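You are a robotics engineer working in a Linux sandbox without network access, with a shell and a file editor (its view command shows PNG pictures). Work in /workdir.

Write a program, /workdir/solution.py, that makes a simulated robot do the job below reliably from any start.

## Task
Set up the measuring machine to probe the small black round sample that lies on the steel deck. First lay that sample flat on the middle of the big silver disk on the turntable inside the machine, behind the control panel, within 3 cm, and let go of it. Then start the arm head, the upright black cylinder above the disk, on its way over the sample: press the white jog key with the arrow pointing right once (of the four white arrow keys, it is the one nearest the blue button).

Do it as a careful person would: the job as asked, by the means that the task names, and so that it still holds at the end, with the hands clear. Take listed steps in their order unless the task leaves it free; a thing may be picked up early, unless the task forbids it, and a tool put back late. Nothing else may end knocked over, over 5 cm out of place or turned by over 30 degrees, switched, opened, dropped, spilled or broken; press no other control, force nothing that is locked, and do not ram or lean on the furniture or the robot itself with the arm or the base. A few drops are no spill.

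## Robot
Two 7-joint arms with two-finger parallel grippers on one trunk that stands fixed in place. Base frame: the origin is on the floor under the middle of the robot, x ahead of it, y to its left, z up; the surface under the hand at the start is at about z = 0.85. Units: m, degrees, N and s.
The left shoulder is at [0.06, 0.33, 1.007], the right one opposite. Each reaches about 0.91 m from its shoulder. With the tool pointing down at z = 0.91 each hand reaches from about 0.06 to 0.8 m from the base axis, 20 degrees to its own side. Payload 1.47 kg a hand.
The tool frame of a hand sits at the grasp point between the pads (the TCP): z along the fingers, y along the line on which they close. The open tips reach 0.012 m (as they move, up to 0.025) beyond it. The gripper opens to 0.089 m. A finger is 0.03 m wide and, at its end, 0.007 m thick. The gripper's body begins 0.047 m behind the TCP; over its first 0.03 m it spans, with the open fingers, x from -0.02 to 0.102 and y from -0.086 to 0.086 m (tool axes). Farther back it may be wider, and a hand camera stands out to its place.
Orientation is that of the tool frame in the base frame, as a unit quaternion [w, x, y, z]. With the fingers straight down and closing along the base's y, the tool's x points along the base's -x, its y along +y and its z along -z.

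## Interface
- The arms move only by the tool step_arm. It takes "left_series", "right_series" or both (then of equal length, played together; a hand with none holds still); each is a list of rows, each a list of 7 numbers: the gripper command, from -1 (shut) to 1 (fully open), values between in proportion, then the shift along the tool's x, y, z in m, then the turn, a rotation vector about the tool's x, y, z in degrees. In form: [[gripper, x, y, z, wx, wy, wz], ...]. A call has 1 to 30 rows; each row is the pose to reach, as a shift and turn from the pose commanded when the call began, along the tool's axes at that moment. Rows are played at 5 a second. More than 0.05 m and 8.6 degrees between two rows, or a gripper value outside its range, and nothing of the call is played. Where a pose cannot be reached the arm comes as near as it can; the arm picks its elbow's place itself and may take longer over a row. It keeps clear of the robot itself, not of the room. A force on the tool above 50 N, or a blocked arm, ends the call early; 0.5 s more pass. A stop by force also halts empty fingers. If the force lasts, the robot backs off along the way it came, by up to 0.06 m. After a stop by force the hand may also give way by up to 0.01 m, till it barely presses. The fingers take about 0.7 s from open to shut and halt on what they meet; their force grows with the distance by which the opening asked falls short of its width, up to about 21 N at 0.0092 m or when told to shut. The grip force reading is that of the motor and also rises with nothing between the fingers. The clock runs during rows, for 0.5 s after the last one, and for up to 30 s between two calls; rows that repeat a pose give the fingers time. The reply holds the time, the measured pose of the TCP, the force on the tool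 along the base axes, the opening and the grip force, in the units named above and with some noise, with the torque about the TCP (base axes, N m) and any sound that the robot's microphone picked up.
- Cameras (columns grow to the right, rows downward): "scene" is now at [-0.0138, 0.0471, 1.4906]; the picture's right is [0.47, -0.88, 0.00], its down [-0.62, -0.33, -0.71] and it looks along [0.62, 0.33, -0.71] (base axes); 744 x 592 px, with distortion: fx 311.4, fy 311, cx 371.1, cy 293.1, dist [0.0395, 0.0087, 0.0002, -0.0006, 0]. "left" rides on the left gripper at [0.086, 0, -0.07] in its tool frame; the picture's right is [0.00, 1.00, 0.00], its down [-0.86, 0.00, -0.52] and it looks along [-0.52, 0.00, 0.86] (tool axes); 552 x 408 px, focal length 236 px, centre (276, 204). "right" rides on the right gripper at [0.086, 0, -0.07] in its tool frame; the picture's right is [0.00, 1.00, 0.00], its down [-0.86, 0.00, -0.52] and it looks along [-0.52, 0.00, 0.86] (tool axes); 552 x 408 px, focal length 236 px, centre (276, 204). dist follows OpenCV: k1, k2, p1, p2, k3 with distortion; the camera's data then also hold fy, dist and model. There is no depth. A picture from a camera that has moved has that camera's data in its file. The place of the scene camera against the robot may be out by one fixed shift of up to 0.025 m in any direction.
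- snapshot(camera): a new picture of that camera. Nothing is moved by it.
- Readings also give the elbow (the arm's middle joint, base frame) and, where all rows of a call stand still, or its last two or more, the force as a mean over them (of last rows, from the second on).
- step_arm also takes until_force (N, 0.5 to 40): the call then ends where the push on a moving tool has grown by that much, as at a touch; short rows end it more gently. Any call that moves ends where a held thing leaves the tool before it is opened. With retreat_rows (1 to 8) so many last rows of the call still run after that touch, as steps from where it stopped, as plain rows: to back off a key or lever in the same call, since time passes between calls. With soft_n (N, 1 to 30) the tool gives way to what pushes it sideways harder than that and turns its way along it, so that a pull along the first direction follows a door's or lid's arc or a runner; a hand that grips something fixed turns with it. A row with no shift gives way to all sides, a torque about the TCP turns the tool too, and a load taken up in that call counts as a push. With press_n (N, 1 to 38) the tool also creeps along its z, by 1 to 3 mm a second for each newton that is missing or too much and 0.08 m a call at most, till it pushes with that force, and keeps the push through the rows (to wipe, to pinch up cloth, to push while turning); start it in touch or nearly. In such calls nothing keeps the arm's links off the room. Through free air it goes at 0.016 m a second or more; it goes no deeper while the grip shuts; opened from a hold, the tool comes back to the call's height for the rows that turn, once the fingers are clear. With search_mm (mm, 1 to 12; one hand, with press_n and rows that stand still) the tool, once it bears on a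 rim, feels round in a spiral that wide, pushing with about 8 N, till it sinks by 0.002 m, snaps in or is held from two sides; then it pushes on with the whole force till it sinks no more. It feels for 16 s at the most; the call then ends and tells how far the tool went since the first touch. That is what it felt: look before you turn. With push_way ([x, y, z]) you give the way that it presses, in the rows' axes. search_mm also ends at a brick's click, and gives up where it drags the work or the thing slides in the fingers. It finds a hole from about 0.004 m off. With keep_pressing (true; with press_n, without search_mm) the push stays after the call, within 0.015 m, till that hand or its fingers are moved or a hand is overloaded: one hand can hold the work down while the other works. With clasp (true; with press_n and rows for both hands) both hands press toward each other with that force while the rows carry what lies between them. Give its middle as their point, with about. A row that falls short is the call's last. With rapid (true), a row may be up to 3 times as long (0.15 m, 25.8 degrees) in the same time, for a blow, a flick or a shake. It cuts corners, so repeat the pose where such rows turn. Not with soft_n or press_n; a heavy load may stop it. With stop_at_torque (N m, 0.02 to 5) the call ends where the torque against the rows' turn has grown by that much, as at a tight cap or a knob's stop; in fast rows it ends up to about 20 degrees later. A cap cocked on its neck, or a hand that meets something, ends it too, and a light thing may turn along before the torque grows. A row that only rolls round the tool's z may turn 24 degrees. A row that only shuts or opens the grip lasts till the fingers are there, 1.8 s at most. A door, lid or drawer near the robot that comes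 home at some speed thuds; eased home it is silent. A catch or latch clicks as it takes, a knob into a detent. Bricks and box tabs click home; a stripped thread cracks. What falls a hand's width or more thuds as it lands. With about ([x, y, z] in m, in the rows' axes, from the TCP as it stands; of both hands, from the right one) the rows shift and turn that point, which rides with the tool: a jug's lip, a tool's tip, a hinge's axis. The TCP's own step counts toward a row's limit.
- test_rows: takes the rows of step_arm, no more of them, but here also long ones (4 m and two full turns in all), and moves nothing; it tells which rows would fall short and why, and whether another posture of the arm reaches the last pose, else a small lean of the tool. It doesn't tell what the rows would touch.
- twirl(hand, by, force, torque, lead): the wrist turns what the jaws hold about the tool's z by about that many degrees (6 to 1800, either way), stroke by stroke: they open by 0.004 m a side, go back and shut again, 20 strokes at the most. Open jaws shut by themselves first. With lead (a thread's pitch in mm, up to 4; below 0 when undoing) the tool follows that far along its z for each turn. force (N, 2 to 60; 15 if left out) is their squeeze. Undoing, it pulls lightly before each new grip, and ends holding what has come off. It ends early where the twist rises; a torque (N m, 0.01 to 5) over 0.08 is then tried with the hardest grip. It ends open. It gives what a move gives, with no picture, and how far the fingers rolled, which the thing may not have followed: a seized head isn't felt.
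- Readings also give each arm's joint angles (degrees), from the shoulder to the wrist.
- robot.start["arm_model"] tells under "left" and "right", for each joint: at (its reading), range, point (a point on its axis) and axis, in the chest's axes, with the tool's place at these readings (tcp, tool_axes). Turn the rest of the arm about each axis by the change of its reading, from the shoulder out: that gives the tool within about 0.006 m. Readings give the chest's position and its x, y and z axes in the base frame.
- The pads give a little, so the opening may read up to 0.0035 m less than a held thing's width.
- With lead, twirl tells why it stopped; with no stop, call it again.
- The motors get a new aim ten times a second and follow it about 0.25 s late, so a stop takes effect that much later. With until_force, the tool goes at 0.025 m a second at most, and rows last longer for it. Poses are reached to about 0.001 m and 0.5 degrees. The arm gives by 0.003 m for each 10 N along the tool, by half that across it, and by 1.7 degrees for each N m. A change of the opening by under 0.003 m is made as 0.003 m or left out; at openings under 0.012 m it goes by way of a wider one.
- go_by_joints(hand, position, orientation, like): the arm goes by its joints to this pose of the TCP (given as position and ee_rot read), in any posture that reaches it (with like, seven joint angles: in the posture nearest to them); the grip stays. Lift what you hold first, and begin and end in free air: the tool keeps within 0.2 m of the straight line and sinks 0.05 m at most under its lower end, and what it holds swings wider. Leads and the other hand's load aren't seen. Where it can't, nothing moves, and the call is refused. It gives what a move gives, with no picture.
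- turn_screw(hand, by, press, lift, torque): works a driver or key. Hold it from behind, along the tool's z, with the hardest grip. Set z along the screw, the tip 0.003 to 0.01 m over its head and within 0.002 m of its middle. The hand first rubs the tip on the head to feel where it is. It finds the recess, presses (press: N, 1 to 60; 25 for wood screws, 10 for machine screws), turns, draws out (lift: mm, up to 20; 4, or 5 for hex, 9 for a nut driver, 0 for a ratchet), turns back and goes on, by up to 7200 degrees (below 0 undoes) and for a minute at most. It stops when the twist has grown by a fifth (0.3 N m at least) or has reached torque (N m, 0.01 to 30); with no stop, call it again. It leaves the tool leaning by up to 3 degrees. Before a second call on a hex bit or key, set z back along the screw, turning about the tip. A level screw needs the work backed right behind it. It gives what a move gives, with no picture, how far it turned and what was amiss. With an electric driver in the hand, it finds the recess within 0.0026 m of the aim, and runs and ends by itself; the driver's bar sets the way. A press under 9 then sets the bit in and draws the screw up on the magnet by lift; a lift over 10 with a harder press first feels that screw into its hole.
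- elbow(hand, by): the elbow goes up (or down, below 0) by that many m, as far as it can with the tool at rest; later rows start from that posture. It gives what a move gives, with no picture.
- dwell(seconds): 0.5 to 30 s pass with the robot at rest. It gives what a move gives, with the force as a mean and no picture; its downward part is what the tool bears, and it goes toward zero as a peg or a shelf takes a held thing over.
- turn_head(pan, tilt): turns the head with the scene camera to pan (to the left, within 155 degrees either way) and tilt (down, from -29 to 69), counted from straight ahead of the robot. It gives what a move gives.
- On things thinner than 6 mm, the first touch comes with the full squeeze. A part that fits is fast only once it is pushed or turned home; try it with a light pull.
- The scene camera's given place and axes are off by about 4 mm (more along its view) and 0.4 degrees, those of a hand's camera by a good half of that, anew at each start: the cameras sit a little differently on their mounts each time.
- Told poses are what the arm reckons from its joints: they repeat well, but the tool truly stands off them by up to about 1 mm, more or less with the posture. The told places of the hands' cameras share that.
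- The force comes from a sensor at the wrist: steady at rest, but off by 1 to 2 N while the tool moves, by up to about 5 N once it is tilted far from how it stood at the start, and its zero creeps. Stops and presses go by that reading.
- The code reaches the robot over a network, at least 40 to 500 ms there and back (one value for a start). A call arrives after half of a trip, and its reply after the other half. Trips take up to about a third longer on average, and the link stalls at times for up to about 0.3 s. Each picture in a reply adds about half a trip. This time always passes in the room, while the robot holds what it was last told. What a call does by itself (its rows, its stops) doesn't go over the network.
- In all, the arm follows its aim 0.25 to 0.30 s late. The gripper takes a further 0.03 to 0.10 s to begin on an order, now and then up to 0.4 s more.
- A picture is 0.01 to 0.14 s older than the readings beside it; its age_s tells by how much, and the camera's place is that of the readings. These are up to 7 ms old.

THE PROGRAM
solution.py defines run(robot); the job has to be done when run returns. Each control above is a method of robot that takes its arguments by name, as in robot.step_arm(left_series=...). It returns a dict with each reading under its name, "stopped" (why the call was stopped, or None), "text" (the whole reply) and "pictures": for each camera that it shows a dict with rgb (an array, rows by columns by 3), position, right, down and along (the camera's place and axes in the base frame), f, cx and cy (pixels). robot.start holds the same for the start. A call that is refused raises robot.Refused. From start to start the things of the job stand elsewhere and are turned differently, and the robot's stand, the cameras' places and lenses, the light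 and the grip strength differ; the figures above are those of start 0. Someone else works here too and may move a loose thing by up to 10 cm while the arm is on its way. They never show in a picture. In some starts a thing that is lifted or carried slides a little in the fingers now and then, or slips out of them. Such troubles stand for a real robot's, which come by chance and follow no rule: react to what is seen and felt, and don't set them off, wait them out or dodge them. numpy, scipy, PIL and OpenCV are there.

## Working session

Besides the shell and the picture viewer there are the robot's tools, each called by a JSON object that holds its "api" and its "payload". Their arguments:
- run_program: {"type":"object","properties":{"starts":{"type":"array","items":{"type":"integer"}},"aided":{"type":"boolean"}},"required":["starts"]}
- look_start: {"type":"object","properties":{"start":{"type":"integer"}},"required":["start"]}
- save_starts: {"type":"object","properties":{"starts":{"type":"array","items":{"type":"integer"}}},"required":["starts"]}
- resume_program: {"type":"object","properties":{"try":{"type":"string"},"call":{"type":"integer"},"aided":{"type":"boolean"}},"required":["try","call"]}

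Start 0 reads:
time_s: 0.0
left_position: [0.3225, 0.2221, 1.1934]
left_ee_rot: [0.0, 0.0, 1.0, 0.0]
left_force: [0.0, 0.0, 0.0]
left_ft_torque: [0.0, 0.0, 0.0]
left_finger_gap: 0.0887
left_gripper_force: 0.0
left_joint angles: [79.4, -40.7, -29.7, 106.5, -20.0, 109.2, -130.9]
left_elbow: [0.0571, 0.4891, 1.259]
right_position: [0.4579, -0.0659, 1.1874]
right_ee_rot: [-0.001, 0.0, 1.0, -0.001]
right_force: [0.0, 0.0, 0.0]
right_ft_torque: [0.0, 0.0, 0.0]
right_finger_gap: 0.0887
right_gripper_force: 0.1
right_joint angles: [21.5, 5.7, 13.4, 73.6, -1.3, 101.0, -145.5]
right_elbow: [0.13, -0.2902, 1.2938]
chest position: [0.0, -0.0001, 1.0071]
chest axes: [[1.0, -0.0002, 0.0], [0.0002, 1.0, 0.0], [0.0, 0.0, 1.0]]
head pan, tilt: [28.1, 45.0]
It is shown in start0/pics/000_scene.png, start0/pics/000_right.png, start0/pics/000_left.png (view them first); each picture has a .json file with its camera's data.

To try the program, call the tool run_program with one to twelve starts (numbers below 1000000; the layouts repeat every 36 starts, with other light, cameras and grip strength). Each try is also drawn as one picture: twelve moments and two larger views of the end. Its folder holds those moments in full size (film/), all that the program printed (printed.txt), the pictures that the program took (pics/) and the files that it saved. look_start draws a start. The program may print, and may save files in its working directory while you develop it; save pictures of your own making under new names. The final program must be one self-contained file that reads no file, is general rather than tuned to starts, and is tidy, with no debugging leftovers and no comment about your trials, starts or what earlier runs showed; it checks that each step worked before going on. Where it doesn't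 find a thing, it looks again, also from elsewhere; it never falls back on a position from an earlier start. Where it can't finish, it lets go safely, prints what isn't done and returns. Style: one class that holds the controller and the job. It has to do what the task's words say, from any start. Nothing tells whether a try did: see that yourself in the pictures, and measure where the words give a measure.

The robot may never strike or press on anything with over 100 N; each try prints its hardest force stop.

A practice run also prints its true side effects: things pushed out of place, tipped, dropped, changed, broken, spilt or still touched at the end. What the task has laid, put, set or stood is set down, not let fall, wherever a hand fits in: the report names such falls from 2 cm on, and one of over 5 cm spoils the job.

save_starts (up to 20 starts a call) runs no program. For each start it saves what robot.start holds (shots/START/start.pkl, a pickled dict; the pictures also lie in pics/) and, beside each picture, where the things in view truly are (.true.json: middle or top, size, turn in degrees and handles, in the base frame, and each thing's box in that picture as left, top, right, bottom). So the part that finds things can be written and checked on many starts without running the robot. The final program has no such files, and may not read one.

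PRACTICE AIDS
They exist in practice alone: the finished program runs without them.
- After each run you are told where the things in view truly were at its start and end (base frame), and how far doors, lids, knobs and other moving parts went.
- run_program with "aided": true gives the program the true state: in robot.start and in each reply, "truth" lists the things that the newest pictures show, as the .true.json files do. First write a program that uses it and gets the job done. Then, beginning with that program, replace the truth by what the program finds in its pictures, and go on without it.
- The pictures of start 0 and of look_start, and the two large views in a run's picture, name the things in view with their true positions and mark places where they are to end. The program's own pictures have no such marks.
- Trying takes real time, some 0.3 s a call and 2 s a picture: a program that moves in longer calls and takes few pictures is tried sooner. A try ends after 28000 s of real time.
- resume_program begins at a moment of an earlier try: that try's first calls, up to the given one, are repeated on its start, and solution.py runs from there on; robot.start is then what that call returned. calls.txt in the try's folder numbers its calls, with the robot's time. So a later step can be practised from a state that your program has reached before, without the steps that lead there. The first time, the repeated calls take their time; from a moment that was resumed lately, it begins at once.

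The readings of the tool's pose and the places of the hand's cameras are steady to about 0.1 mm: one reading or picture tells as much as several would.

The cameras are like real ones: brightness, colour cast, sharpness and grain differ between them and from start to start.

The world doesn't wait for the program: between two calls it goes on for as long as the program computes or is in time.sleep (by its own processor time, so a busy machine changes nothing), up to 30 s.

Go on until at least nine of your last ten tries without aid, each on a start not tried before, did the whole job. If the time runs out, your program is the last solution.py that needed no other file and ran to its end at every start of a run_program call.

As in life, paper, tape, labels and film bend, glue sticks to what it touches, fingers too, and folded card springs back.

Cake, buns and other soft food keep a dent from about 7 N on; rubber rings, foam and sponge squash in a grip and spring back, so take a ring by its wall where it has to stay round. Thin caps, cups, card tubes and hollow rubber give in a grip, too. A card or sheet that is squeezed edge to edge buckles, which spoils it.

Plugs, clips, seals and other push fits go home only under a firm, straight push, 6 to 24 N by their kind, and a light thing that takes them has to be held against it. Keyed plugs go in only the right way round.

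```bash
cd /workdir; ls -laR . | head -50; for f in start0/pics/*.json; do echo $f; cat $f; echo; done; nproc; free -g; python3 -c "import cv2, scipy, numpy; print(cv2.__version__, scipy.__version__, numpy.__version__)"; pip list 2>/dev/null
```

```text
.:
total 16
drwxr-xr-x  4 agent agent 4096 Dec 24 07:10 .
drwxr-xr-x 22 root  root  4096 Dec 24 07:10 ..
drwxr-xr-x  2 agent agent 4096 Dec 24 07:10 pics
drwxr-xr-x  3 agent agent 4096 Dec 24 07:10 start0

./pics:
total 8
drwxr-xr-x 2 agent agent 4096 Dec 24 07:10 .
drwxr-xr-x 4 agent agent 4096 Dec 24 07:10 ..

./start0:
total 12
drwxr-xr-x 3 agent agent 4096 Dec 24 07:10 .
drwxr-xr-x 4 agent agent 4096 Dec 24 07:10 ..
drwxr-xr-x 2 agent agent 4096 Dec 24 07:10 pics

./start0/pics:
total 1108
drwxr-xr-x 2 agent agent   4096 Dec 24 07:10 .
drwxr-xr-x 3 agent agent   4096 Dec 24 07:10 ..
-rw-r--r-- 1 agent agent    196 Jan  1  1970 000_left.json
-rw-r--r-- 1 agent agent 286522 Jan  1  1970 000_left.png
-rw-r--r-- 1 agent agent    197 Jan  1  1970 000_right.json
-rw-r--r-- 1 agent agent 279720 Jan  1  1970 000_right.png
-rw-r--r-- 1 agent agent    276 Jan  1  1970 000_scene.json
-rw-r--r-- 1 agent agent 543941 Jan  1  1970 000_scene.png
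start0/pics/000_left.json
{"position": [0.2363, 0.2227, 1.2641], "right": [0.0017, 1.0, 0.0002], "down": [0.8555, -0.0015, 0.5178], "along": [0.5178, -0.0007, -0.8555], "f": 235.8, "cx": 276.0, "cy": 204.0, "age_s": 0.092}
start0/pics/000_right.json
{"position": [0.372, -0.0658, 1.2587], "right": [0.0012, 1.0, -0.0006], "down": [0.8559, -0.0007, 0.5171], "along": [0.5171, -0.0011, -0.8559], "f": 235.8, "cx": 276.0, "cy": 204.0, "age_s": 0.087}
start0/pics/000_scene.json
{"position": [-0.0138, 0.0471, 1.4906], "right": [0.4706, -0.8823, 0.0], "down": [-0.6235, -0.3326, -0.7076], "along": [0.6243, 0.333, -0.7066], "f": 311.4, "cx": 371.1, "cy": 293.1, "fy": 311.0, "dist": [0.0395, 0.0087, 0.0002, -0.0006, 0], "model": "radial", "age_s": 0.113}
2
               total        used        free      shared  buff/cache   available
Mem:               3           0           3           0           0           3
Swap:              0           0           0
4.12.0 1.16.1 2.3.5
```

View /workdir/start0/pics/000_scene.png

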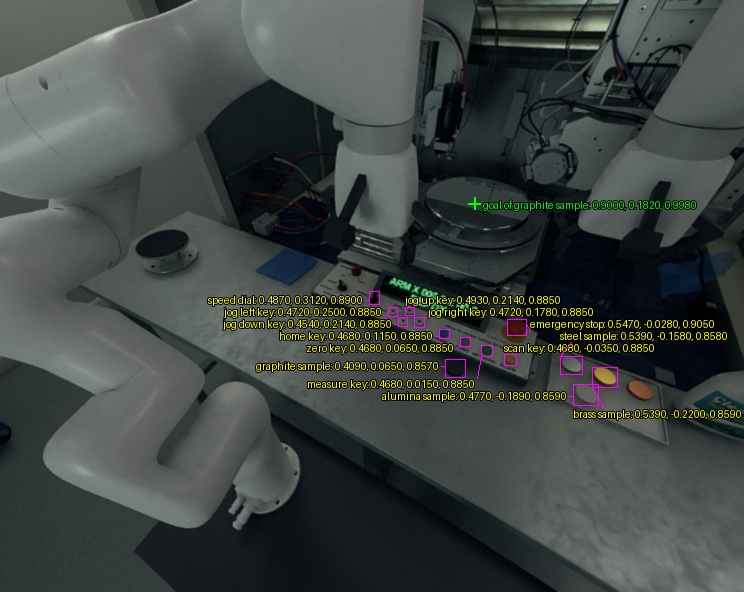

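View /workdir/start0/pics/000_right.png

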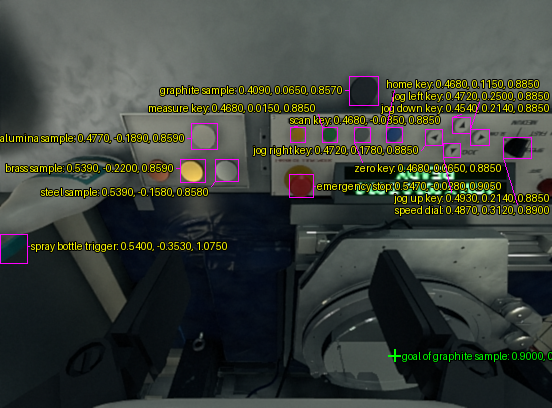

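View /workdir/start0/pics/000_left.png

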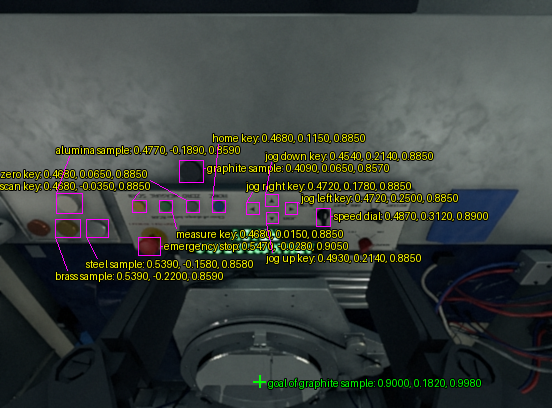

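{"api": "save_starts", "payload": {"starts": [0,1,2,3,4,5,6,7,8,9,10,11,12,13,14,15,16,17,18,19]}}

```text
shots/0: start.pkl, pics/000_scene.true.json, pics/000_right.true.json, pics/000_left.true.json
shots/1: start.pkl, pics/000_scene.true.json, pics/000_right.true.json, pics/000_left.true.json
shots/2: start.pkl, pics/000_scene.true.json, pics/000_right.true.json, pics/000_left.true.json
shots/3: start.pkl, pics/000_scene.true.json, pics/000_right.true.json, pics/000_left.true.json
shots/4: start.pkl, pics/000_scene.true.json, pics/000_right.true.json, pics/000_left.true.json
shots/5: start.pkl, pics/000_scene.true.json, pics/000_right.true.json, pics/000_left.true.json
shots/6: start.pkl, pics/000_scene.true.json, pics/000_right.true.json, pics/000_left.true.json
shots/7: start.pkl, pics/000_scene.true.json, pics/000_right.true.json, pics/000_left.true.json
shots/8: start.pkl, pics/000_scene.true.json, pics/000_right.true.json, pics/000_left.true.json
shots/9: start.pkl, pics/000_scene.true.json, pics/000_right.true.json, pics/000_left.true.json
shots/10: start.pkl, pics/000_scene.true.json, pics/000_right.true.json, pics/000_left.true.json
shots/11: start.pkl, pics/000_scene.true.json, pics/000_right.true.json, pics/000_left.true.json
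shots/12: start.pkl, pics/000_scene.true.json, pics/000_right.true.json, pics/000_left.true.json
shots/13: start.pkl, pics/000_scene.true.json, pics/000_right.true.json, pics/000_left.true.json
shots/14: start.pkl, pics/000_scene.true.json, pics/000_right.true.json, pics/000_left.true.json
shots/15: start.pkl, pics/000_scene.true.json, pics/000_right.true.json, pics/000_left.true.json
shots/16: start.pkl, pics/000_scene.true.json, pics/000_right.true.json, pics/000_left.true.json
shots/17: start.pkl, pics/000_scene.true.json, pics/000_right.true.json, pics/000_left.true.json
shots/18: start.pkl, pics/000_scene.true.json, pics/000_right.true.json, pics/000_left.true.json
shots/19: start.pkl, pics/000_scene.true.json, pics/000_right.true.json, pics/000_left.true.json
```

```bash
cd /workdir; ls -R shots/0; cat shots/0/pics/000_scene.true.json; echo; cat shots/0/pics/000_right.true.json; python3 -c "
import pickle
d=pickle.load(open('shots/0/start.pkl','rb'))
for k,v in d.items():
    if k!='pictures': print(k,':',v)
for k,v in d['pictures'].items():
    print(k,{a:(b if a!='rgb' else b.shape) for a,b in v.items()})
"
```

```text
shots/0:
pics
start.pkl

shots/0/pics:
000_left.json
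000_left.png
000_left.true.json
000_right.json
000_right.png
000_right.true.json
000_scene.json
000_scene.png
000_scene.true.json
{"time_s": 0.0, "things": [{"name": "graphite sample", "centre": [0.409, 0.065, 0.857], "size": [0.04, 0.04, 0.014], "yaw": 125.0, "tilt": 0, "foot_top_z": [0.85, 0.864], "box": [445, 359, 465, 377]}, {"name": "middle of the circular disk", "top": [0.9, 0.182, 0.998], "size": [0.016, 0.016], "yaw": -90.0}, {"name": "jog right key", "centre": [0.472, 0.178, 0.885], "handles": [[0.472, 0.178, 0.888]], "moves": "slides", "axis": [0.0, 0.0, -1.0], "now": -0.0, "shut_open": [0.0, 0.002], "box": [414, 317, 424, 327]}, {"name": "emergency stop", "centre": [0.547, -0.028, 0.905], "handles": [[0.547, -0.028, 0.907]], "moves": "slides", "axis": [0.0, 0.0, -1.0], "now": -0.0, "shut_open": [0.0, 0.006], "box": [507, 319, 526, 335]}, {"name": "scan key", "centre": [0.468, -0.035, 0.885], "handles": [[0.468, -0.035, 0.888]], "moves": "slides", "axis": [0.0, 0.0, -1.0], "now": -0.0, "shut_open": [0.0, 0.002], "box": [504, 354, 516, 365]}, {"name": "measure key", "centre": [0.468, 0.015, 0.885], "handles": [[0.468, 0.015, 0.888]], "moves": "slides", "axis": [0.0, 0.0, -1.0], "now": -0.0, "shut_open": [0.0, 0.002], "box": [481, 345, 492, 356]}, {"name": "spray bottle trigger", "centre": [0.54, -0.353, 1.075], "handles": [[0.54, -0.347, 1.07]], "moves": "turns", "axis": [-1.0, 0.0, 0.0], "pivot": [0.54, -0.358, 1.098], "now": -0.0, "shut_open": [0.0, 20.0]}, {"name": "zero key", "centre": [0.468, 0.065, 0.885], "handles": [[0.468, 0.065, 0.888]], "moves": "slides", "axis": [0.0, 0.0, -1.0], "now": -0.0, "shut_open": [0.0, 0.002], "box": [460, 337, 470, 346]}, {"name": "jog down key", "centre": [0.454, 0.214, 0.885], "handles": [[0.454, 0.214, 0.888]], "moves":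 "slides", "axis": [0.0, 0.0, -1.0], "now": -0.0, "shut_open": [0.0, 0.002], "box": [398, 317, 407, 326]}, {"name": "jog left key", "centre": [0.472, 0.25, 0.885], "handles": [[0.472, 0.25, 0.888]], "moves": "slides", "axis": [0.0, 0.0, -1.0], "now": -0.0, "shut_open": [0.0, 0.002], "box": [388, 307, 397, 316]}, {"name": "alumina sample", "centre": [0.477, -0.189, 0.859], "size": [0.04, 0.04, 0.012], "yaw": -90.0, "tilt": 0, "foot_top_z": [0.853, 0.865], "box": [573, 384, 598, 405]}, {"name": "jog up key", "centre": [0.493, 0.214, 0.885], "handles": [[0.493, 0.214, 0.888]], "moves": "slides", "axis": [0.0, 0.0, -1.0], "now": -0.0, "shut_open": [0.0, 0.002], "box": [405, 307, 414, 315]}, {"name": "steel sample", "centre": [0.539, -0.158, 0.858], "size": [0.04, 0.04, 0.01], "yaw": -90.0, "tilt": 0, "foot_top_z": [0.853, 0.863], "box": [560, 356, 582, 374]}, {"name": "home key", "centre": [0.468, 0.115, 0.885], "handles": [[0.468, 0.115, 0.888]], "moves": "slides", "axis": [0.0, 0.0, -1.0], "now": -0.0, "shut_open": [0.0, 0.002], "box": [439, 329, 449, 338]}, {"name": "speed dial", "centre": [0.487, 0.312, 0.89], "handles": [[0.487, 0.312, 0.895]], "moves": "turns", "axis": [0.0, 0.0, -1.0], "pivot": [0.487, 0.312, 0.88], "now": 60.0, "shut_open": [0.0, 120.0], "box": [369, 291, 379, 304]}, {"name": "brass sample", "centre": [0.539, -0.22, 0.859], "size": [0.04, 0.04, 0.012], "yaw": -90.0, "tilt": 0, "foot_top_z": [0.853, 0.865], "box": [592, 367, 617, 387]}]}
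{"time_s": 0.0, "things": [{"name": "graphite sample", "centre": [0.409, 0.065, 0.857], "size": [0.04, 0.04, 0.014], "yaw": 125.0, "tilt": 0, "foot_top_z": [0.85, 0.864], "box": [349, 76, 378, 105]}, {"name": "middle of the circular disk", "top": [0.9, 0.182, 0.998], "size": [0.016, 0.016], "yaw": -90.0}, {"name": "jog right key", "centre": [0.472, 0.178, 0.885], "handles": [[0.472, 0.178, 0.888]], "moves": "slides", "axis": [0.0, 0.0, -1.0], "now": -0.0, "shut_open": [0.0, 0.002], "box": [425, 129, 442, 145]}, {"name": "emergency stop", "centre": [0.547, -0.028, 0.905], "handles": [[0.547, -0.028, 0.907]], "moves": "slides", "axis": [0.0, 0.0, -1.0], "now": -0.0, "shut_open": [0.0, 0.006], "box": [289, 174, 313, 197]}, {"name": "scan key", "centre": [0.468, -0.035, 0.885], "handles": [[0.468, -0.035, 0.888]], "moves": "slides", "axis": [0.0, 0.0, -1.0], "now": -0.0, "shut_open": [0.0, 0.002], "box": [290, 127, 305, 142]}, {"name": "measure key", "centre": [0.468, 0.015, 0.885], "handles": [[0.468, 0.015, 0.888]], "moves": "slides", "axis": [0.0, 0.0, -1.0], "now": -0.0, "shut_open": [0.0, 0.002], "box": [322, 127, 337, 142]}, {"name": "spray bottle trigger", "centre": [0.54, -0.353, 1.075], "handles": [[0.54, -0.347, 1.07]], "moves": "turns", "axis": [-1.0, 0.0, 0.0], "pivot": [0.54, -0.358, 1.098], "now": -0.0, "shut_open": [0.0, 20.0], "box": [0, 234, 27, 263]}, {"name": "zero key", "centre": [0.468, 0.065, 0.885], "handles": [[0.468, 0.065, 0.888]], "moves": "slides", "axis": [0.0, 0.0, -1.0], "now": -0.0, "shut_open": [0.0, 0.002], "box": [354, 127, 370, 142]}, {"name": "jog down key", "centre": [0.454, 0.214, 0.885], "handles": [[0.454, 0.214, 0.888]], "moves": "slides", "axis": [0.0, 0.0, -1.0], "now": -0.0, "shut_open": [0.0, 0.002], "box": [452, 117, 470, 133]},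 {"name": "jog left key", "centre": [0.472, 0.25, 0.885], "handles": [[0.472, 0.25, 0.888]], "moves": "slides", "axis": [0.0, 0.0, -1.0], "now": -0.0, "shut_open": [0.0, 0.002], "box": [470, 129, 489, 145]}, {"name": "alumina sample", "centre": [0.477, -0.189, 0.859], "size": [0.04, 0.04, 0.012], "yaw": -90.0, "tilt": 0, "foot_top_z": [0.853, 0.865], "box": [191, 123, 217, 149]}, {"name": "jog up key", "centre": [0.493, 0.214, 0.885], "handles": [[0.493, 0.214, 0.888]], "moves": "slides", "axis": [0.0, 0.0, -1.0], "now": -0.0, "shut_open": [0.0, 0.002], "box": [443, 143, 460, 157]}, {"name": "steel sample", "centre": [0.539, -0.158, 0.858], "size": [0.04, 0.04, 0.01], "yaw": -90.0, "tilt": 0, "foot_top_z": [0.853, 0.863], "box": [215, 159, 238, 181]}, {"name": "home key", "centre": [0.468, 0.115, 0.885], "handles": [[0.468, 0.115, 0.888]], "moves": "slides", "axis": [0.0, 0.0, -1.0], "now": -0.0, "shut_open": [0.0, 0.002], "box": [386, 127, 402, 142]}, {"name": "speed dial", "centre": [0.487, 0.312, 0.89], "handles": [[0.487, 0.312, 0.895]], "moves": "turns", "axis": [0.0, 0.0, -1.0], "pivot": [0.487, 0.312, 0.88], "now": 60.0, "shut_open": [0.0, 120.0], "box": [503, 137, 531, 158]}, {"name": "brass sample", "centre": [0.539, -0.22, 0.859], "size": [0.04, 0.04, 0.012], "yaw": -90.0, "tilt": 0, "foot_top_z": [0.853, 0.865], "box": [180, 159, 205, 182]}]}stopped : None
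text : time_s: 0.0
left_position: [0.3225, 0.2221, 1.1934]
left_ee_rot: [0.0, 0.0, 1.0, 0.0]
left_force: [0.0, 0.0, 0.0]
left_ft_torque: [0.0, 0.0, 0.0]
left_finger_gap: 0.0887
left_gripper_force: 0.0
left_joint angles: [79.4, -40.7, -29.7, 106.5, -20.0, 109.2, -130.9]
left_elbow: [0.0571, 0.4891, 1.259]
right_position: [0.4579, -0.0659, 1.1874]
right_ee_rot: [-0.001, 0.0, 1.0, -0.001]
right_force: [0.0, 0.0, 0.0]
right_ft_torque: [0.0, 0.0, 0.0]
right_finger_gap: 0.0887
right_gripper_force: 0.1
right_joint angles: [21.5, 5.7, 13.4, 73.6, -1.3, 101.0, -145.5]
right_elbow: [0.13, -0.2902, 1.2938]
chest position: [0.0, -0.0001, 1.0071]
chest axes: [[1.0, -0.0002, 0.0], [0.0002, 1.0, 0.0], [0.0, 0.0, 1.0]]
head pan, tilt: [28.1, 45.0]
time_s : 0.0
left_position : [0.3225, 0.2221, 1.1934]
left_ee_rot : [0.0, 0.0, 1.0, 0.0]
left_force : [0.0, 0.0, 0.0]
left_ft_torque : [0.0, 0.0, 0.0]
left_finger_gap : 0.0887
left_gripper_force : 0.0
left_joint angles : [79.4, -40.7, -29.7, 106.5, -20.0, 109.2, -130.9]
left_elbow : [0.0571, 0.4891, 1.259]
right_position : [0.4579, -0.0659, 1.1874]
right_ee_rot : [-0.001, 0.0, 1.0, -0.001]
right_force : [0.0, 0.0, 0.0]
right_ft_torque : [0.0, 0.0, 0.0]
right_finger_gap : 0.0887
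right_gripper_force : 0.1
right_joint angles : [21.5, 5.7, 13.4, 73.6, -1.3, 101.0, -145.5]
right_elbow : [0.13, -0.2902, 1.2938]
chest position : [0.0, -0.0001, 1.0071]
chest axes : [[1.0, -0.0002, 0.0], [0.0002, 1.0, 0.0], [0.0, 0.0, 1.0]]
head pan, tilt : [28.1, 45.0]
arm_model : {'left': {'at': [79.38, -40.75, -29.72, 106.46, -20.03, 109.22, -130.86], 'range': [[-175.0, 175.0], [-116.0, 118.0], [-175.0, 175.0], [-3.0, 181.0], [-175.0, 175.0], [-95.0, 178.0], [-175.0, 175.0]], 'point': [[0.06, 0.33, 0.0], [0.06, 0.33, 0.0], [0.0248, 0.518, 0.222], [0.0567, 0.4888, 0.2517], [0.2727, 0.2797, 0.4332], [0.2727, 0.2797, 0.4332], [0.3224, 0.2222, 0.3362]], 'axis': [[0.0, 0.0, -1.0], [0.9829, 0.1843, 0.0], [0.1203, -0.6416, -0.7576], [0.7844, 0.5292, -0.3236], [-0.6177, 0.7143, -0.329], [0.7565, 0.654, -0.0002], [0.0003, 0.0, 1.0]], 'slides': [False, False, False, False, False, False, False], 'tcp': [0.3223, 0.2222, 0.1864], 'tool_axes': [[-1.0, 0.0003, 0.0003], [0.0003, 1.0, 0.0], [-0.0003, 0.0, -1.0]]}, 'right': {'at': [21.51, 5.66, 13.36, 73.57, -1.34, 101.01, -145.46], 'range': [[-175.0, 175.0], [-116.0, 118.0], [-175.0, 175.0], [-3.0, 181.0], [-175.0, 175.0], [-95.0, 178.0], [-175.0, 175.0]], 'point': [[0.06, -0.33, 0.0], [0.06, -0.33, 0.0], [0.0869, -0.3194, 0.2916], [0.1297, -0.2895, 0.2865], [0.3956, -0.1086, 0.4275], [0.3956, -0.1086, 0.4275], [0.4581, -0.0656, 0.3304]], 'axis': [[0.0, 0.0, 1.0], [-0.3666, 0.9304, 0.0], [0.0917, 0.0361, 0.9951], [-0.5705, 0.821, 0.0228], [0.8088, 0.5568, 0.1895], [-0.5671, 0.8237, -0.0001], [-0.0012, -0.001, -1.0]], 'slides': [False, False, False, False, False, False, False], 'tcp': [0.4579, -0.0657, 0.1806], 'tool_axes': [[-1.0, -0.0001, 0.0012], [-0.0001, 1.0, -0.001], [-0.0012, -0.001, -1.0]]}}
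scene {'position': array([-0.0138,  0.0471,  1.4906]), 'right': array([ 0.4706, -0.8823,  0.    ]), 'down': array([-0.6235, -0.3326, -0.7076]), 'along': array([ 0.6243,  0.333 , -0.7066]), 'f': 311.4, 'cx': 371.1, 'cy': 293.1, 'fy': 311.0, 'dist': array([ 0.0395,  0.0087,  0.0002, -0.0006,  0.    ]), 'model': 'radial', 'age_s': 0.113, 'rgb': (592, 744, 3)}
right {'position': array([ 0.372 , -0.0658,  1.2587]), 'right': array([ 1.2e-03,  1.0e+00, -6.0e-04]), 'down': array([ 8.559e-01, -7.000e-04,  5.171e-01]), 'along': array([ 0.5171, -0.0011, -0.8559]), 'f': 235.8, 'cx': 276.0, 'cy': 204.0, 'age_s': 0.087, 'rgb': (408, 552, 3)}
left {'position': array([0.2363, 0.2227, 1.2641]), 'right': array([1.7e-03, 1.0e+00, 2.0e-04]), 'down': array([ 0.8555, -0.0015,  0.5178]), 'along': array([ 5.178e-01, -7.000e-04, -8.555e-01]), 'f': 235.8, 'cx': 276.0, 'cy': 204.0, 'age_s': 0.092, 'rgb': (408, 552, 3)}
```

{"api": "save_starts", "payload": {"starts": [20,21,22,23,24,25,26,27,28,29,30,31,32,33,34,35]}}

```text
shots/20: start.pkl, pics/000_scene.true.json, pics/000_right.true.json, pics/000_left.true.json
shots/21: start.pkl, pics/000_scene.true.json, pics/000_right.true.json, pics/000_left.true.json
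shots/22: start.pkl, pics/000_scene.true.json, pics/000_right.true.json, pics/000_left.true.json
shots/23: start.pkl, pics/000_scene.true.json, pics/000_right.true.json, pics/000_left.true.json
shots/24: start.pkl, pics/000_scene.true.json, pics/000_right.true.json, pics/000_left.true.json
shots/25: start.pkl, pics/000_scene.true.json, pics/000_right.true.json, pics/000_left.true.json
shots/26: start.pkl, pics/000_scene.true.json, pics/000_right.true.json, pics/000_left.true.json
shots/27: start.pkl, pics/000_scene.true.json, pics/000_right.true.json, pics/000_left.true.json
shots/28: start.pkl, pics/000_scene.true.json, pics/000_right.true.json, pics/000_left.true.json
shots/29: start.pkl, pics/000_scene.true.json, pics/000_right.true.json, pics/000_left.true.json
shots/30: start.pkl, pics/000_scene.true.json, pics/000_right.true.json, pics/000_left.true.json
shots/31: start.pkl, pics/000_scene.true.json, pics/000_right.true.json, pics/000_left.true.json
shots/32: start.pkl, pics/000_scene.true.json, pics/000_right.true.json, pics/000_left.true.json
shots/33: start.pkl, pics/000_scene.true.json, pics/000_right.true.json, pics/000_left.true.json
shots/34: start.pkl, pics/000_scene.true.json, pics/000_right.true.json, pics/000_left.true.json
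shots/35: start.pkl, pics/000_scene.true.json, pics/000_right.true.json, pics/000_left.true.json
```

```bash
cd /workdir; cat > tab.py <<'E'
import json,pickle,numpy as np
for s in range(36):
    T={}
    for c in ['scene','left','right']:
        for t in json.load(open(f'shots/{s}/pics/000_{c}.true.json'))['things']:
            T.setdefault(t['name'],t)
    d=pickle.load(open(f'shots/{s}/start.pkl','rb'))
    g=lambda n:(T[n].get('centre') or T[n].get('top')) if n in T else None
    a=None
    if 'scan key' in T and 'jog left key' in T:
        v=np.array(g('jog left key'))-g('scan key'); a=round(np.degrees(np.arctan2(v[1],v[0]))-90,1)
    print(s,'S',g('graphite sample'),T.get('graphite sample',{}).get('size'),'D',g('middle of the circular disk'),T.get('middle of the circular disk',{}).get('yaw'),'K',g('jog right key'),a,'L',d['left_position'],'R',d['right_position'],d['head pan, tilt'])
E
python3 tab.py
python3 -c "
import cv2,numpy as np
for k in range(3):
    ims=[cv2.imread(f'shots/{s}/pics/000_scene.png') for s in range(k*12,k*12+12)]
    ims=[cv2.resize(i,(496,395)) for i in ims]
    cv2.imwrite(f'/tmp/m{k}.png',np.vstack([np.hstack(ims[r*4:r*4+4]) for r in range(3)]))
im=cv2.imread('shots/0/pics/000_scene.png')
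cv2.imwrite('/tmp/a.png',cv2.resize((255*(im/255.)**0.6).astype('uint8'),None,fx=2.2,fy=2.2,interpolation=cv2.INTER_CUBIC))
"
```

```text
0 S [0.409, 0.065, 0.857] [0.04, 0.04, 0.014] D [0.9, 0.182, 0.998] -90.0 K [0.472, 0.178, 0.885] -0.8 L [0.3225, 0.2221, 1.1934] R [0.4579, -0.0659, 1.1874] [28.1, 45.0]
1 S [0.403, 0.141, 0.857] [0.04, 0.04, 0.014] D [0.9, 0.182, 0.998] -90.0 K [0.472, 0.178, 0.885] -0.8 L [0.2924, 0.2605, 1.217] R [0.3912, -0.019, 1.1597] [4.4, 40.9]
2 S [0.338, 0.156, 0.857] [0.04, 0.04, 0.014] D [0.9, 0.182, 0.998] -90.0 K [0.472, 0.178, 0.885] -0.8 L [0.3591, 0.2917, 1.1412] R [0.3201, -0.015, 1.2065] [6.7, 40.3]
3 S [0.39, 0.073, 0.857] [0.04, 0.04, 0.014] D [0.9, 0.182, 0.998] -90.0 K [0.472, 0.178, 0.885] -0.8 L [0.3288, 0.2127, 1.1642] R [0.3175, -0.0434, 1.1552] [11.5, 38.2]
4 S [0.35, 0.14, 0.857] [0.04, 0.04, 0.014] D [0.9, 0.182, 0.998] -90.0 K [0.472, 0.178, 0.885] -0.8 L [0.2876, 0.2649, 1.2216] R [0.3153, -0.0617, 1.2422] [25.7, 47.8]
5 S [0.402, 0.148, 0.857] [0.04, 0.04, 0.014] D [0.9, 0.182, 0.998] -90.0 K [0.472, 0.178, 0.885] -0.8 L [0.2769, 0.2769, 1.2033] R [0.4577, -0.0685, 1.1691] [20.6, 43.9]
6 S [0.341, 0.102, 0.857] [0.04, 0.04, 0.014] D [0.9, 0.182, 0.998] -90.0 K [0.472, 0.178, 0.885] -0.8 L [0.324, 0.22, 1.2012] R [0.3914, -0.0252, 1.1685] [25.5, 43.6]
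7 S [0.415, 0.146, 0.857] [0.04, 0.04, 0.014] D [0.9, 0.182, 0.998] -90.0 K [0.472, 0.178, 0.885] -0.8 L [0.3164, 0.2303, 1.1623] R [0.3875, -0.0563, 1.2063] [-2.2, 45.6]
8 S [0.378, 0.078, 0.857] [0.04, 0.04, 0.014] D [0.9, 0.182, 0.998] -90.0 K [0.472, 0.178, 0.885] -0.8 L [0.3387, 0.3162, 1.1731] R [0.3851, -0.0715, 1.1395] [3.0, 39.5]
9 S [0.36, 0.103, 0.857] [0.04, 0.04, 0.014] D [0.9, 0.182, 0.998] -90.0 K [0.472, 0.178, 0.885] -0.8 L [0.2878, 0.2656, 1.244] R [0.3821, -0.0829, 1.1965] [27.0, 44.7]
10 S [0.349, 0.212, 0.857] [0.04, 0.04, 0.014] D [0.9, 0.232, 0.998] -90.0 K [0.472, 0.228, 0.885] -0.8 L [0.2999, 0.2515, 1.2022] R [0.3203, -0.0065, 1.2292] [5.7, 41.1]
11 S [0.403, 0.071, 0.857] [0.04, 0.04, 0.014] D [0.9, 0.182, 0.998] -90.0 K [0.472, 0.178, 0.885] -0.8 L [0.2831, 0.271, 1.2346] R [0.3172, -0.0439, 1.1568] [5.0, 49.2]
12 S [0.379, 0.099, 0.857] [0.04, 0.04, 0.014] D [0.9, 0.182, 0.998] -90.0 K [0.472, 0.178, 0.885] -0.8 L [0.3422, 0.3104, 1.178] R [0.4618, -0.0289, 1.1382] [21.9, 46.1]
13 S [0.351, 0.143, 0.857] [0.04, 0.04, 0.014] D [0.9, 0.182, 0.998] -90.0 K [0.472, 0.178, 0.885] -0.8 L [0.4123, 0.3955, 1.1492] R [0.3196, -0.0291, 1.2194] [3.2, 48.5]
14 S [0.337, 0.099, 0.857] [0.04, 0.04, 0.014] D [0.9, 0.182, 0.998] -90.0 K [0.472, 0.178, 0.885] -0.8 L [0.3138, 0.234, 1.2057] R [0.3146, -0.0616, 1.2341] [7.8, 48.8]
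15 S [0.326, 0.064, 0.857] [0.04, 0.04, 0.014] D [0.9, 0.182, 0.998] -90.0 K [0.472, 0.178, 0.885] -0.8 L [0.364, 0.2854, 1.1481] R [0.3192, -0.0266, 1.1591] [8.9, 50.5]
16 S [0.369, 0.142, 0.857] [0.04, 0.04, 0.014] D [0.9, 0.182, 0.998] -90.0 K [0.472, 0.178, 0.885] -0.8 L [0.3104, 0.2396, 1.2155] R [0.3204, -0.0149, 1.2455] [29.7, 40.8]
17 S [0.382, 0.076, 0.857] [0.04, 0.04, 0.014] D [0.9, 0.182, 0.998] -90.0 K [0.472, 0.178, 0.885] -0.8 L [0.3644, 0.2849, 1.1494] R [0.3893, -0.0457, 1.1955] [7.8, 43.3]
18 S [0.413, 0.137, 0.857] [0.04, 0.04, 0.014] D [0.9, 0.182, 0.998] -90.0 K [0.472, 0.178, 0.885] -0.8 L [0.309, 0.2408, 1.2042] R [0.3189, -0.0251, 1.2197] [-5.7, 43.1]
19 S [0.366, 0.158, 0.857] [0.04, 0.04, 0.014] D [0.9, 0.232, 0.998] -90.0 K [0.472, 0.228, 0.885] -0.8 L [0.3036, 0.2475, 1.1952] R [0.3183, -0.0355, 1.2124] [8.3, 38.4]
20 S [0.347, 0.199, 0.857] [0.04, 0.04, 0.014] D [0.9, 0.232, 0.998] -90.0 K [0.472, 0.228, 0.885] -0.8 L [0.2839, 0.2699, 1.2126] R [0.3201, -0.0186, 1.1964] [32.2, 49.2]
21 S [0.388, 0.158, 0.857] [0.04, 0.04, 0.014] D [0.9, 0.232, 0.998] -90.0 K [0.472, 0.228, 0.885] -0.8 L [0.3612, 0.2881, 1.1531] R [0.3203, -0.0023, 1.2109] [4.8, 44.4]
22 S [0.349, 0.203, 0.857] [0.04, 0.04, 0.014] D [0.9, 0.232, 0.998] -90.0 K [0.472, 0.228, 0.885] -0.8 L [0.4651, 0.4764, 1.1587] R [0.3201, 0.0072, 1.2192] [18.6, 42.3]
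23 S [0.357, 0.104, 0.857] [0.04, 0.04, 0.014] D [0.9, 0.182, 0.998] -90.0 K [0.472, 0.178, 0.885] -0.8 L [0.3853, 0.2563, 1.2169] R [0.3836, -0.0795, 1.1559] [1.6, 45.5]
24 S [0.363, 0.114, 0.857] [0.04, 0.04, 0.014] D [0.9, 0.232, 0.998] -90.0 K [0.472, 0.228, 0.885] -0.8 L [0.2879, 0.2656, 1.2097] R [0.3188, -0.0272, 1.1552] [25.1, 41.4]
25 S [0.339, 0.099, 0.857] [0.04, 0.04, 0.014] D [0.9, 0.182, 0.998] -90.0 K [0.472, 0.178, 0.885] -0.8 L [0.3018, 0.2488, 1.2418] R [0.3825, -0.0839, 1.2017] [15.4, 41.5]
26 S [0.412, 0.077, 0.857] [0.04, 0.04, 0.014] D [0.9, 0.182, 0.998] -90.0 K [0.472, 0.178, 0.885] -0.8 L [0.2828, 0.2708, 1.2121] R [0.3876, -0.0563, 1.2249] [10.8, 49.5]
27 S [0.346, 0.132, 0.857] [0.04, 0.04, 0.014] D [0.9, 0.182, 0.998] -90.0 K [0.472, 0.178, 0.885] -0.8 L [0.3379, 0.3157, 1.1453] R [0.3911, -0.0198, 1.1688] [17.0, 43.5]
28 S [0.41, 0.101, 0.857] [0.04, 0.04, 0.014] D [0.9, 0.182, 0.998] -90.0 K [0.472, 0.178, 0.885] -0.8 L [0.3581, 0.2928, 1.1543] R [0.319, -0.0302, 1.2271] [11.8, 46.7]
29 S [0.407, 0.148, 0.857] [0.04, 0.04, 0.014] D [0.9, 0.232, 0.998] -90.0 K [0.472, 0.228, 0.885] -0.8 L [0.3346, 0.3708, 1.1585] R [0.3187, -0.027, 1.2438] [10.4, 35.7]
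30 S [0.391, 0.153, 0.857] [0.04, 0.04, 0.014] D [0.9, 0.232, 0.998] -90.0 K [0.472, 0.228, 0.885] -0.8 L [0.3088, 0.242, 1.1964] R [0.32, -0.0214, 1.2323] [2.2, 42.1]
31 S [0.363, 0.153, 0.857] [0.04, 0.04, 0.014] D [0.9, 0.232, 0.998] -90.0 K [0.472, 0.228, 0.885] -0.8 L [0.3516, 0.3008, 1.1559] R [0.3913, -0.0123, 1.162] [28.2, 44.7]
32 S [0.325, 0.158, 0.857] [0.04, 0.04, 0.014] D [0.9, 0.232, 0.998] -90.0 K [0.472, 0.228, 0.885] -0.8 L [0.395, 0.467, 1.2008] R [0.3202, -0.0134, 1.2313] [23.5, 42.9]
33 S [0.41, 0.136, 0.857] [0.04, 0.04, 0.014] D [0.9, 0.232, 0.998] -90.0 K [0.472, 0.228, 0.885] -0.8 L [0.3862, 0.4385, 1.1545] R [0.3195, -0.0108, 1.2248] [27.0, 38.1]
34 S [0.411, 0.143, 0.857] [0.04, 0.04, 0.014] D [0.9, 0.232, 0.998] -90.0 K [0.472, 0.228, 0.885] -0.8 L [0.3595, 0.2915, 1.2094] R [0.3892, -0.0411, 1.1871] [4.2, 41.8]
35 S [0.341, 0.117, 0.857] [0.04, 0.04, 0.014] D [0.9, 0.182, 0.998] -90.0 K [0.472, 0.178, 0.885] -0.8 L [0.3095, 0.2405, 1.1724] R [0.3194, -0.0252, 1.1709] [15.0, 48.8]
```

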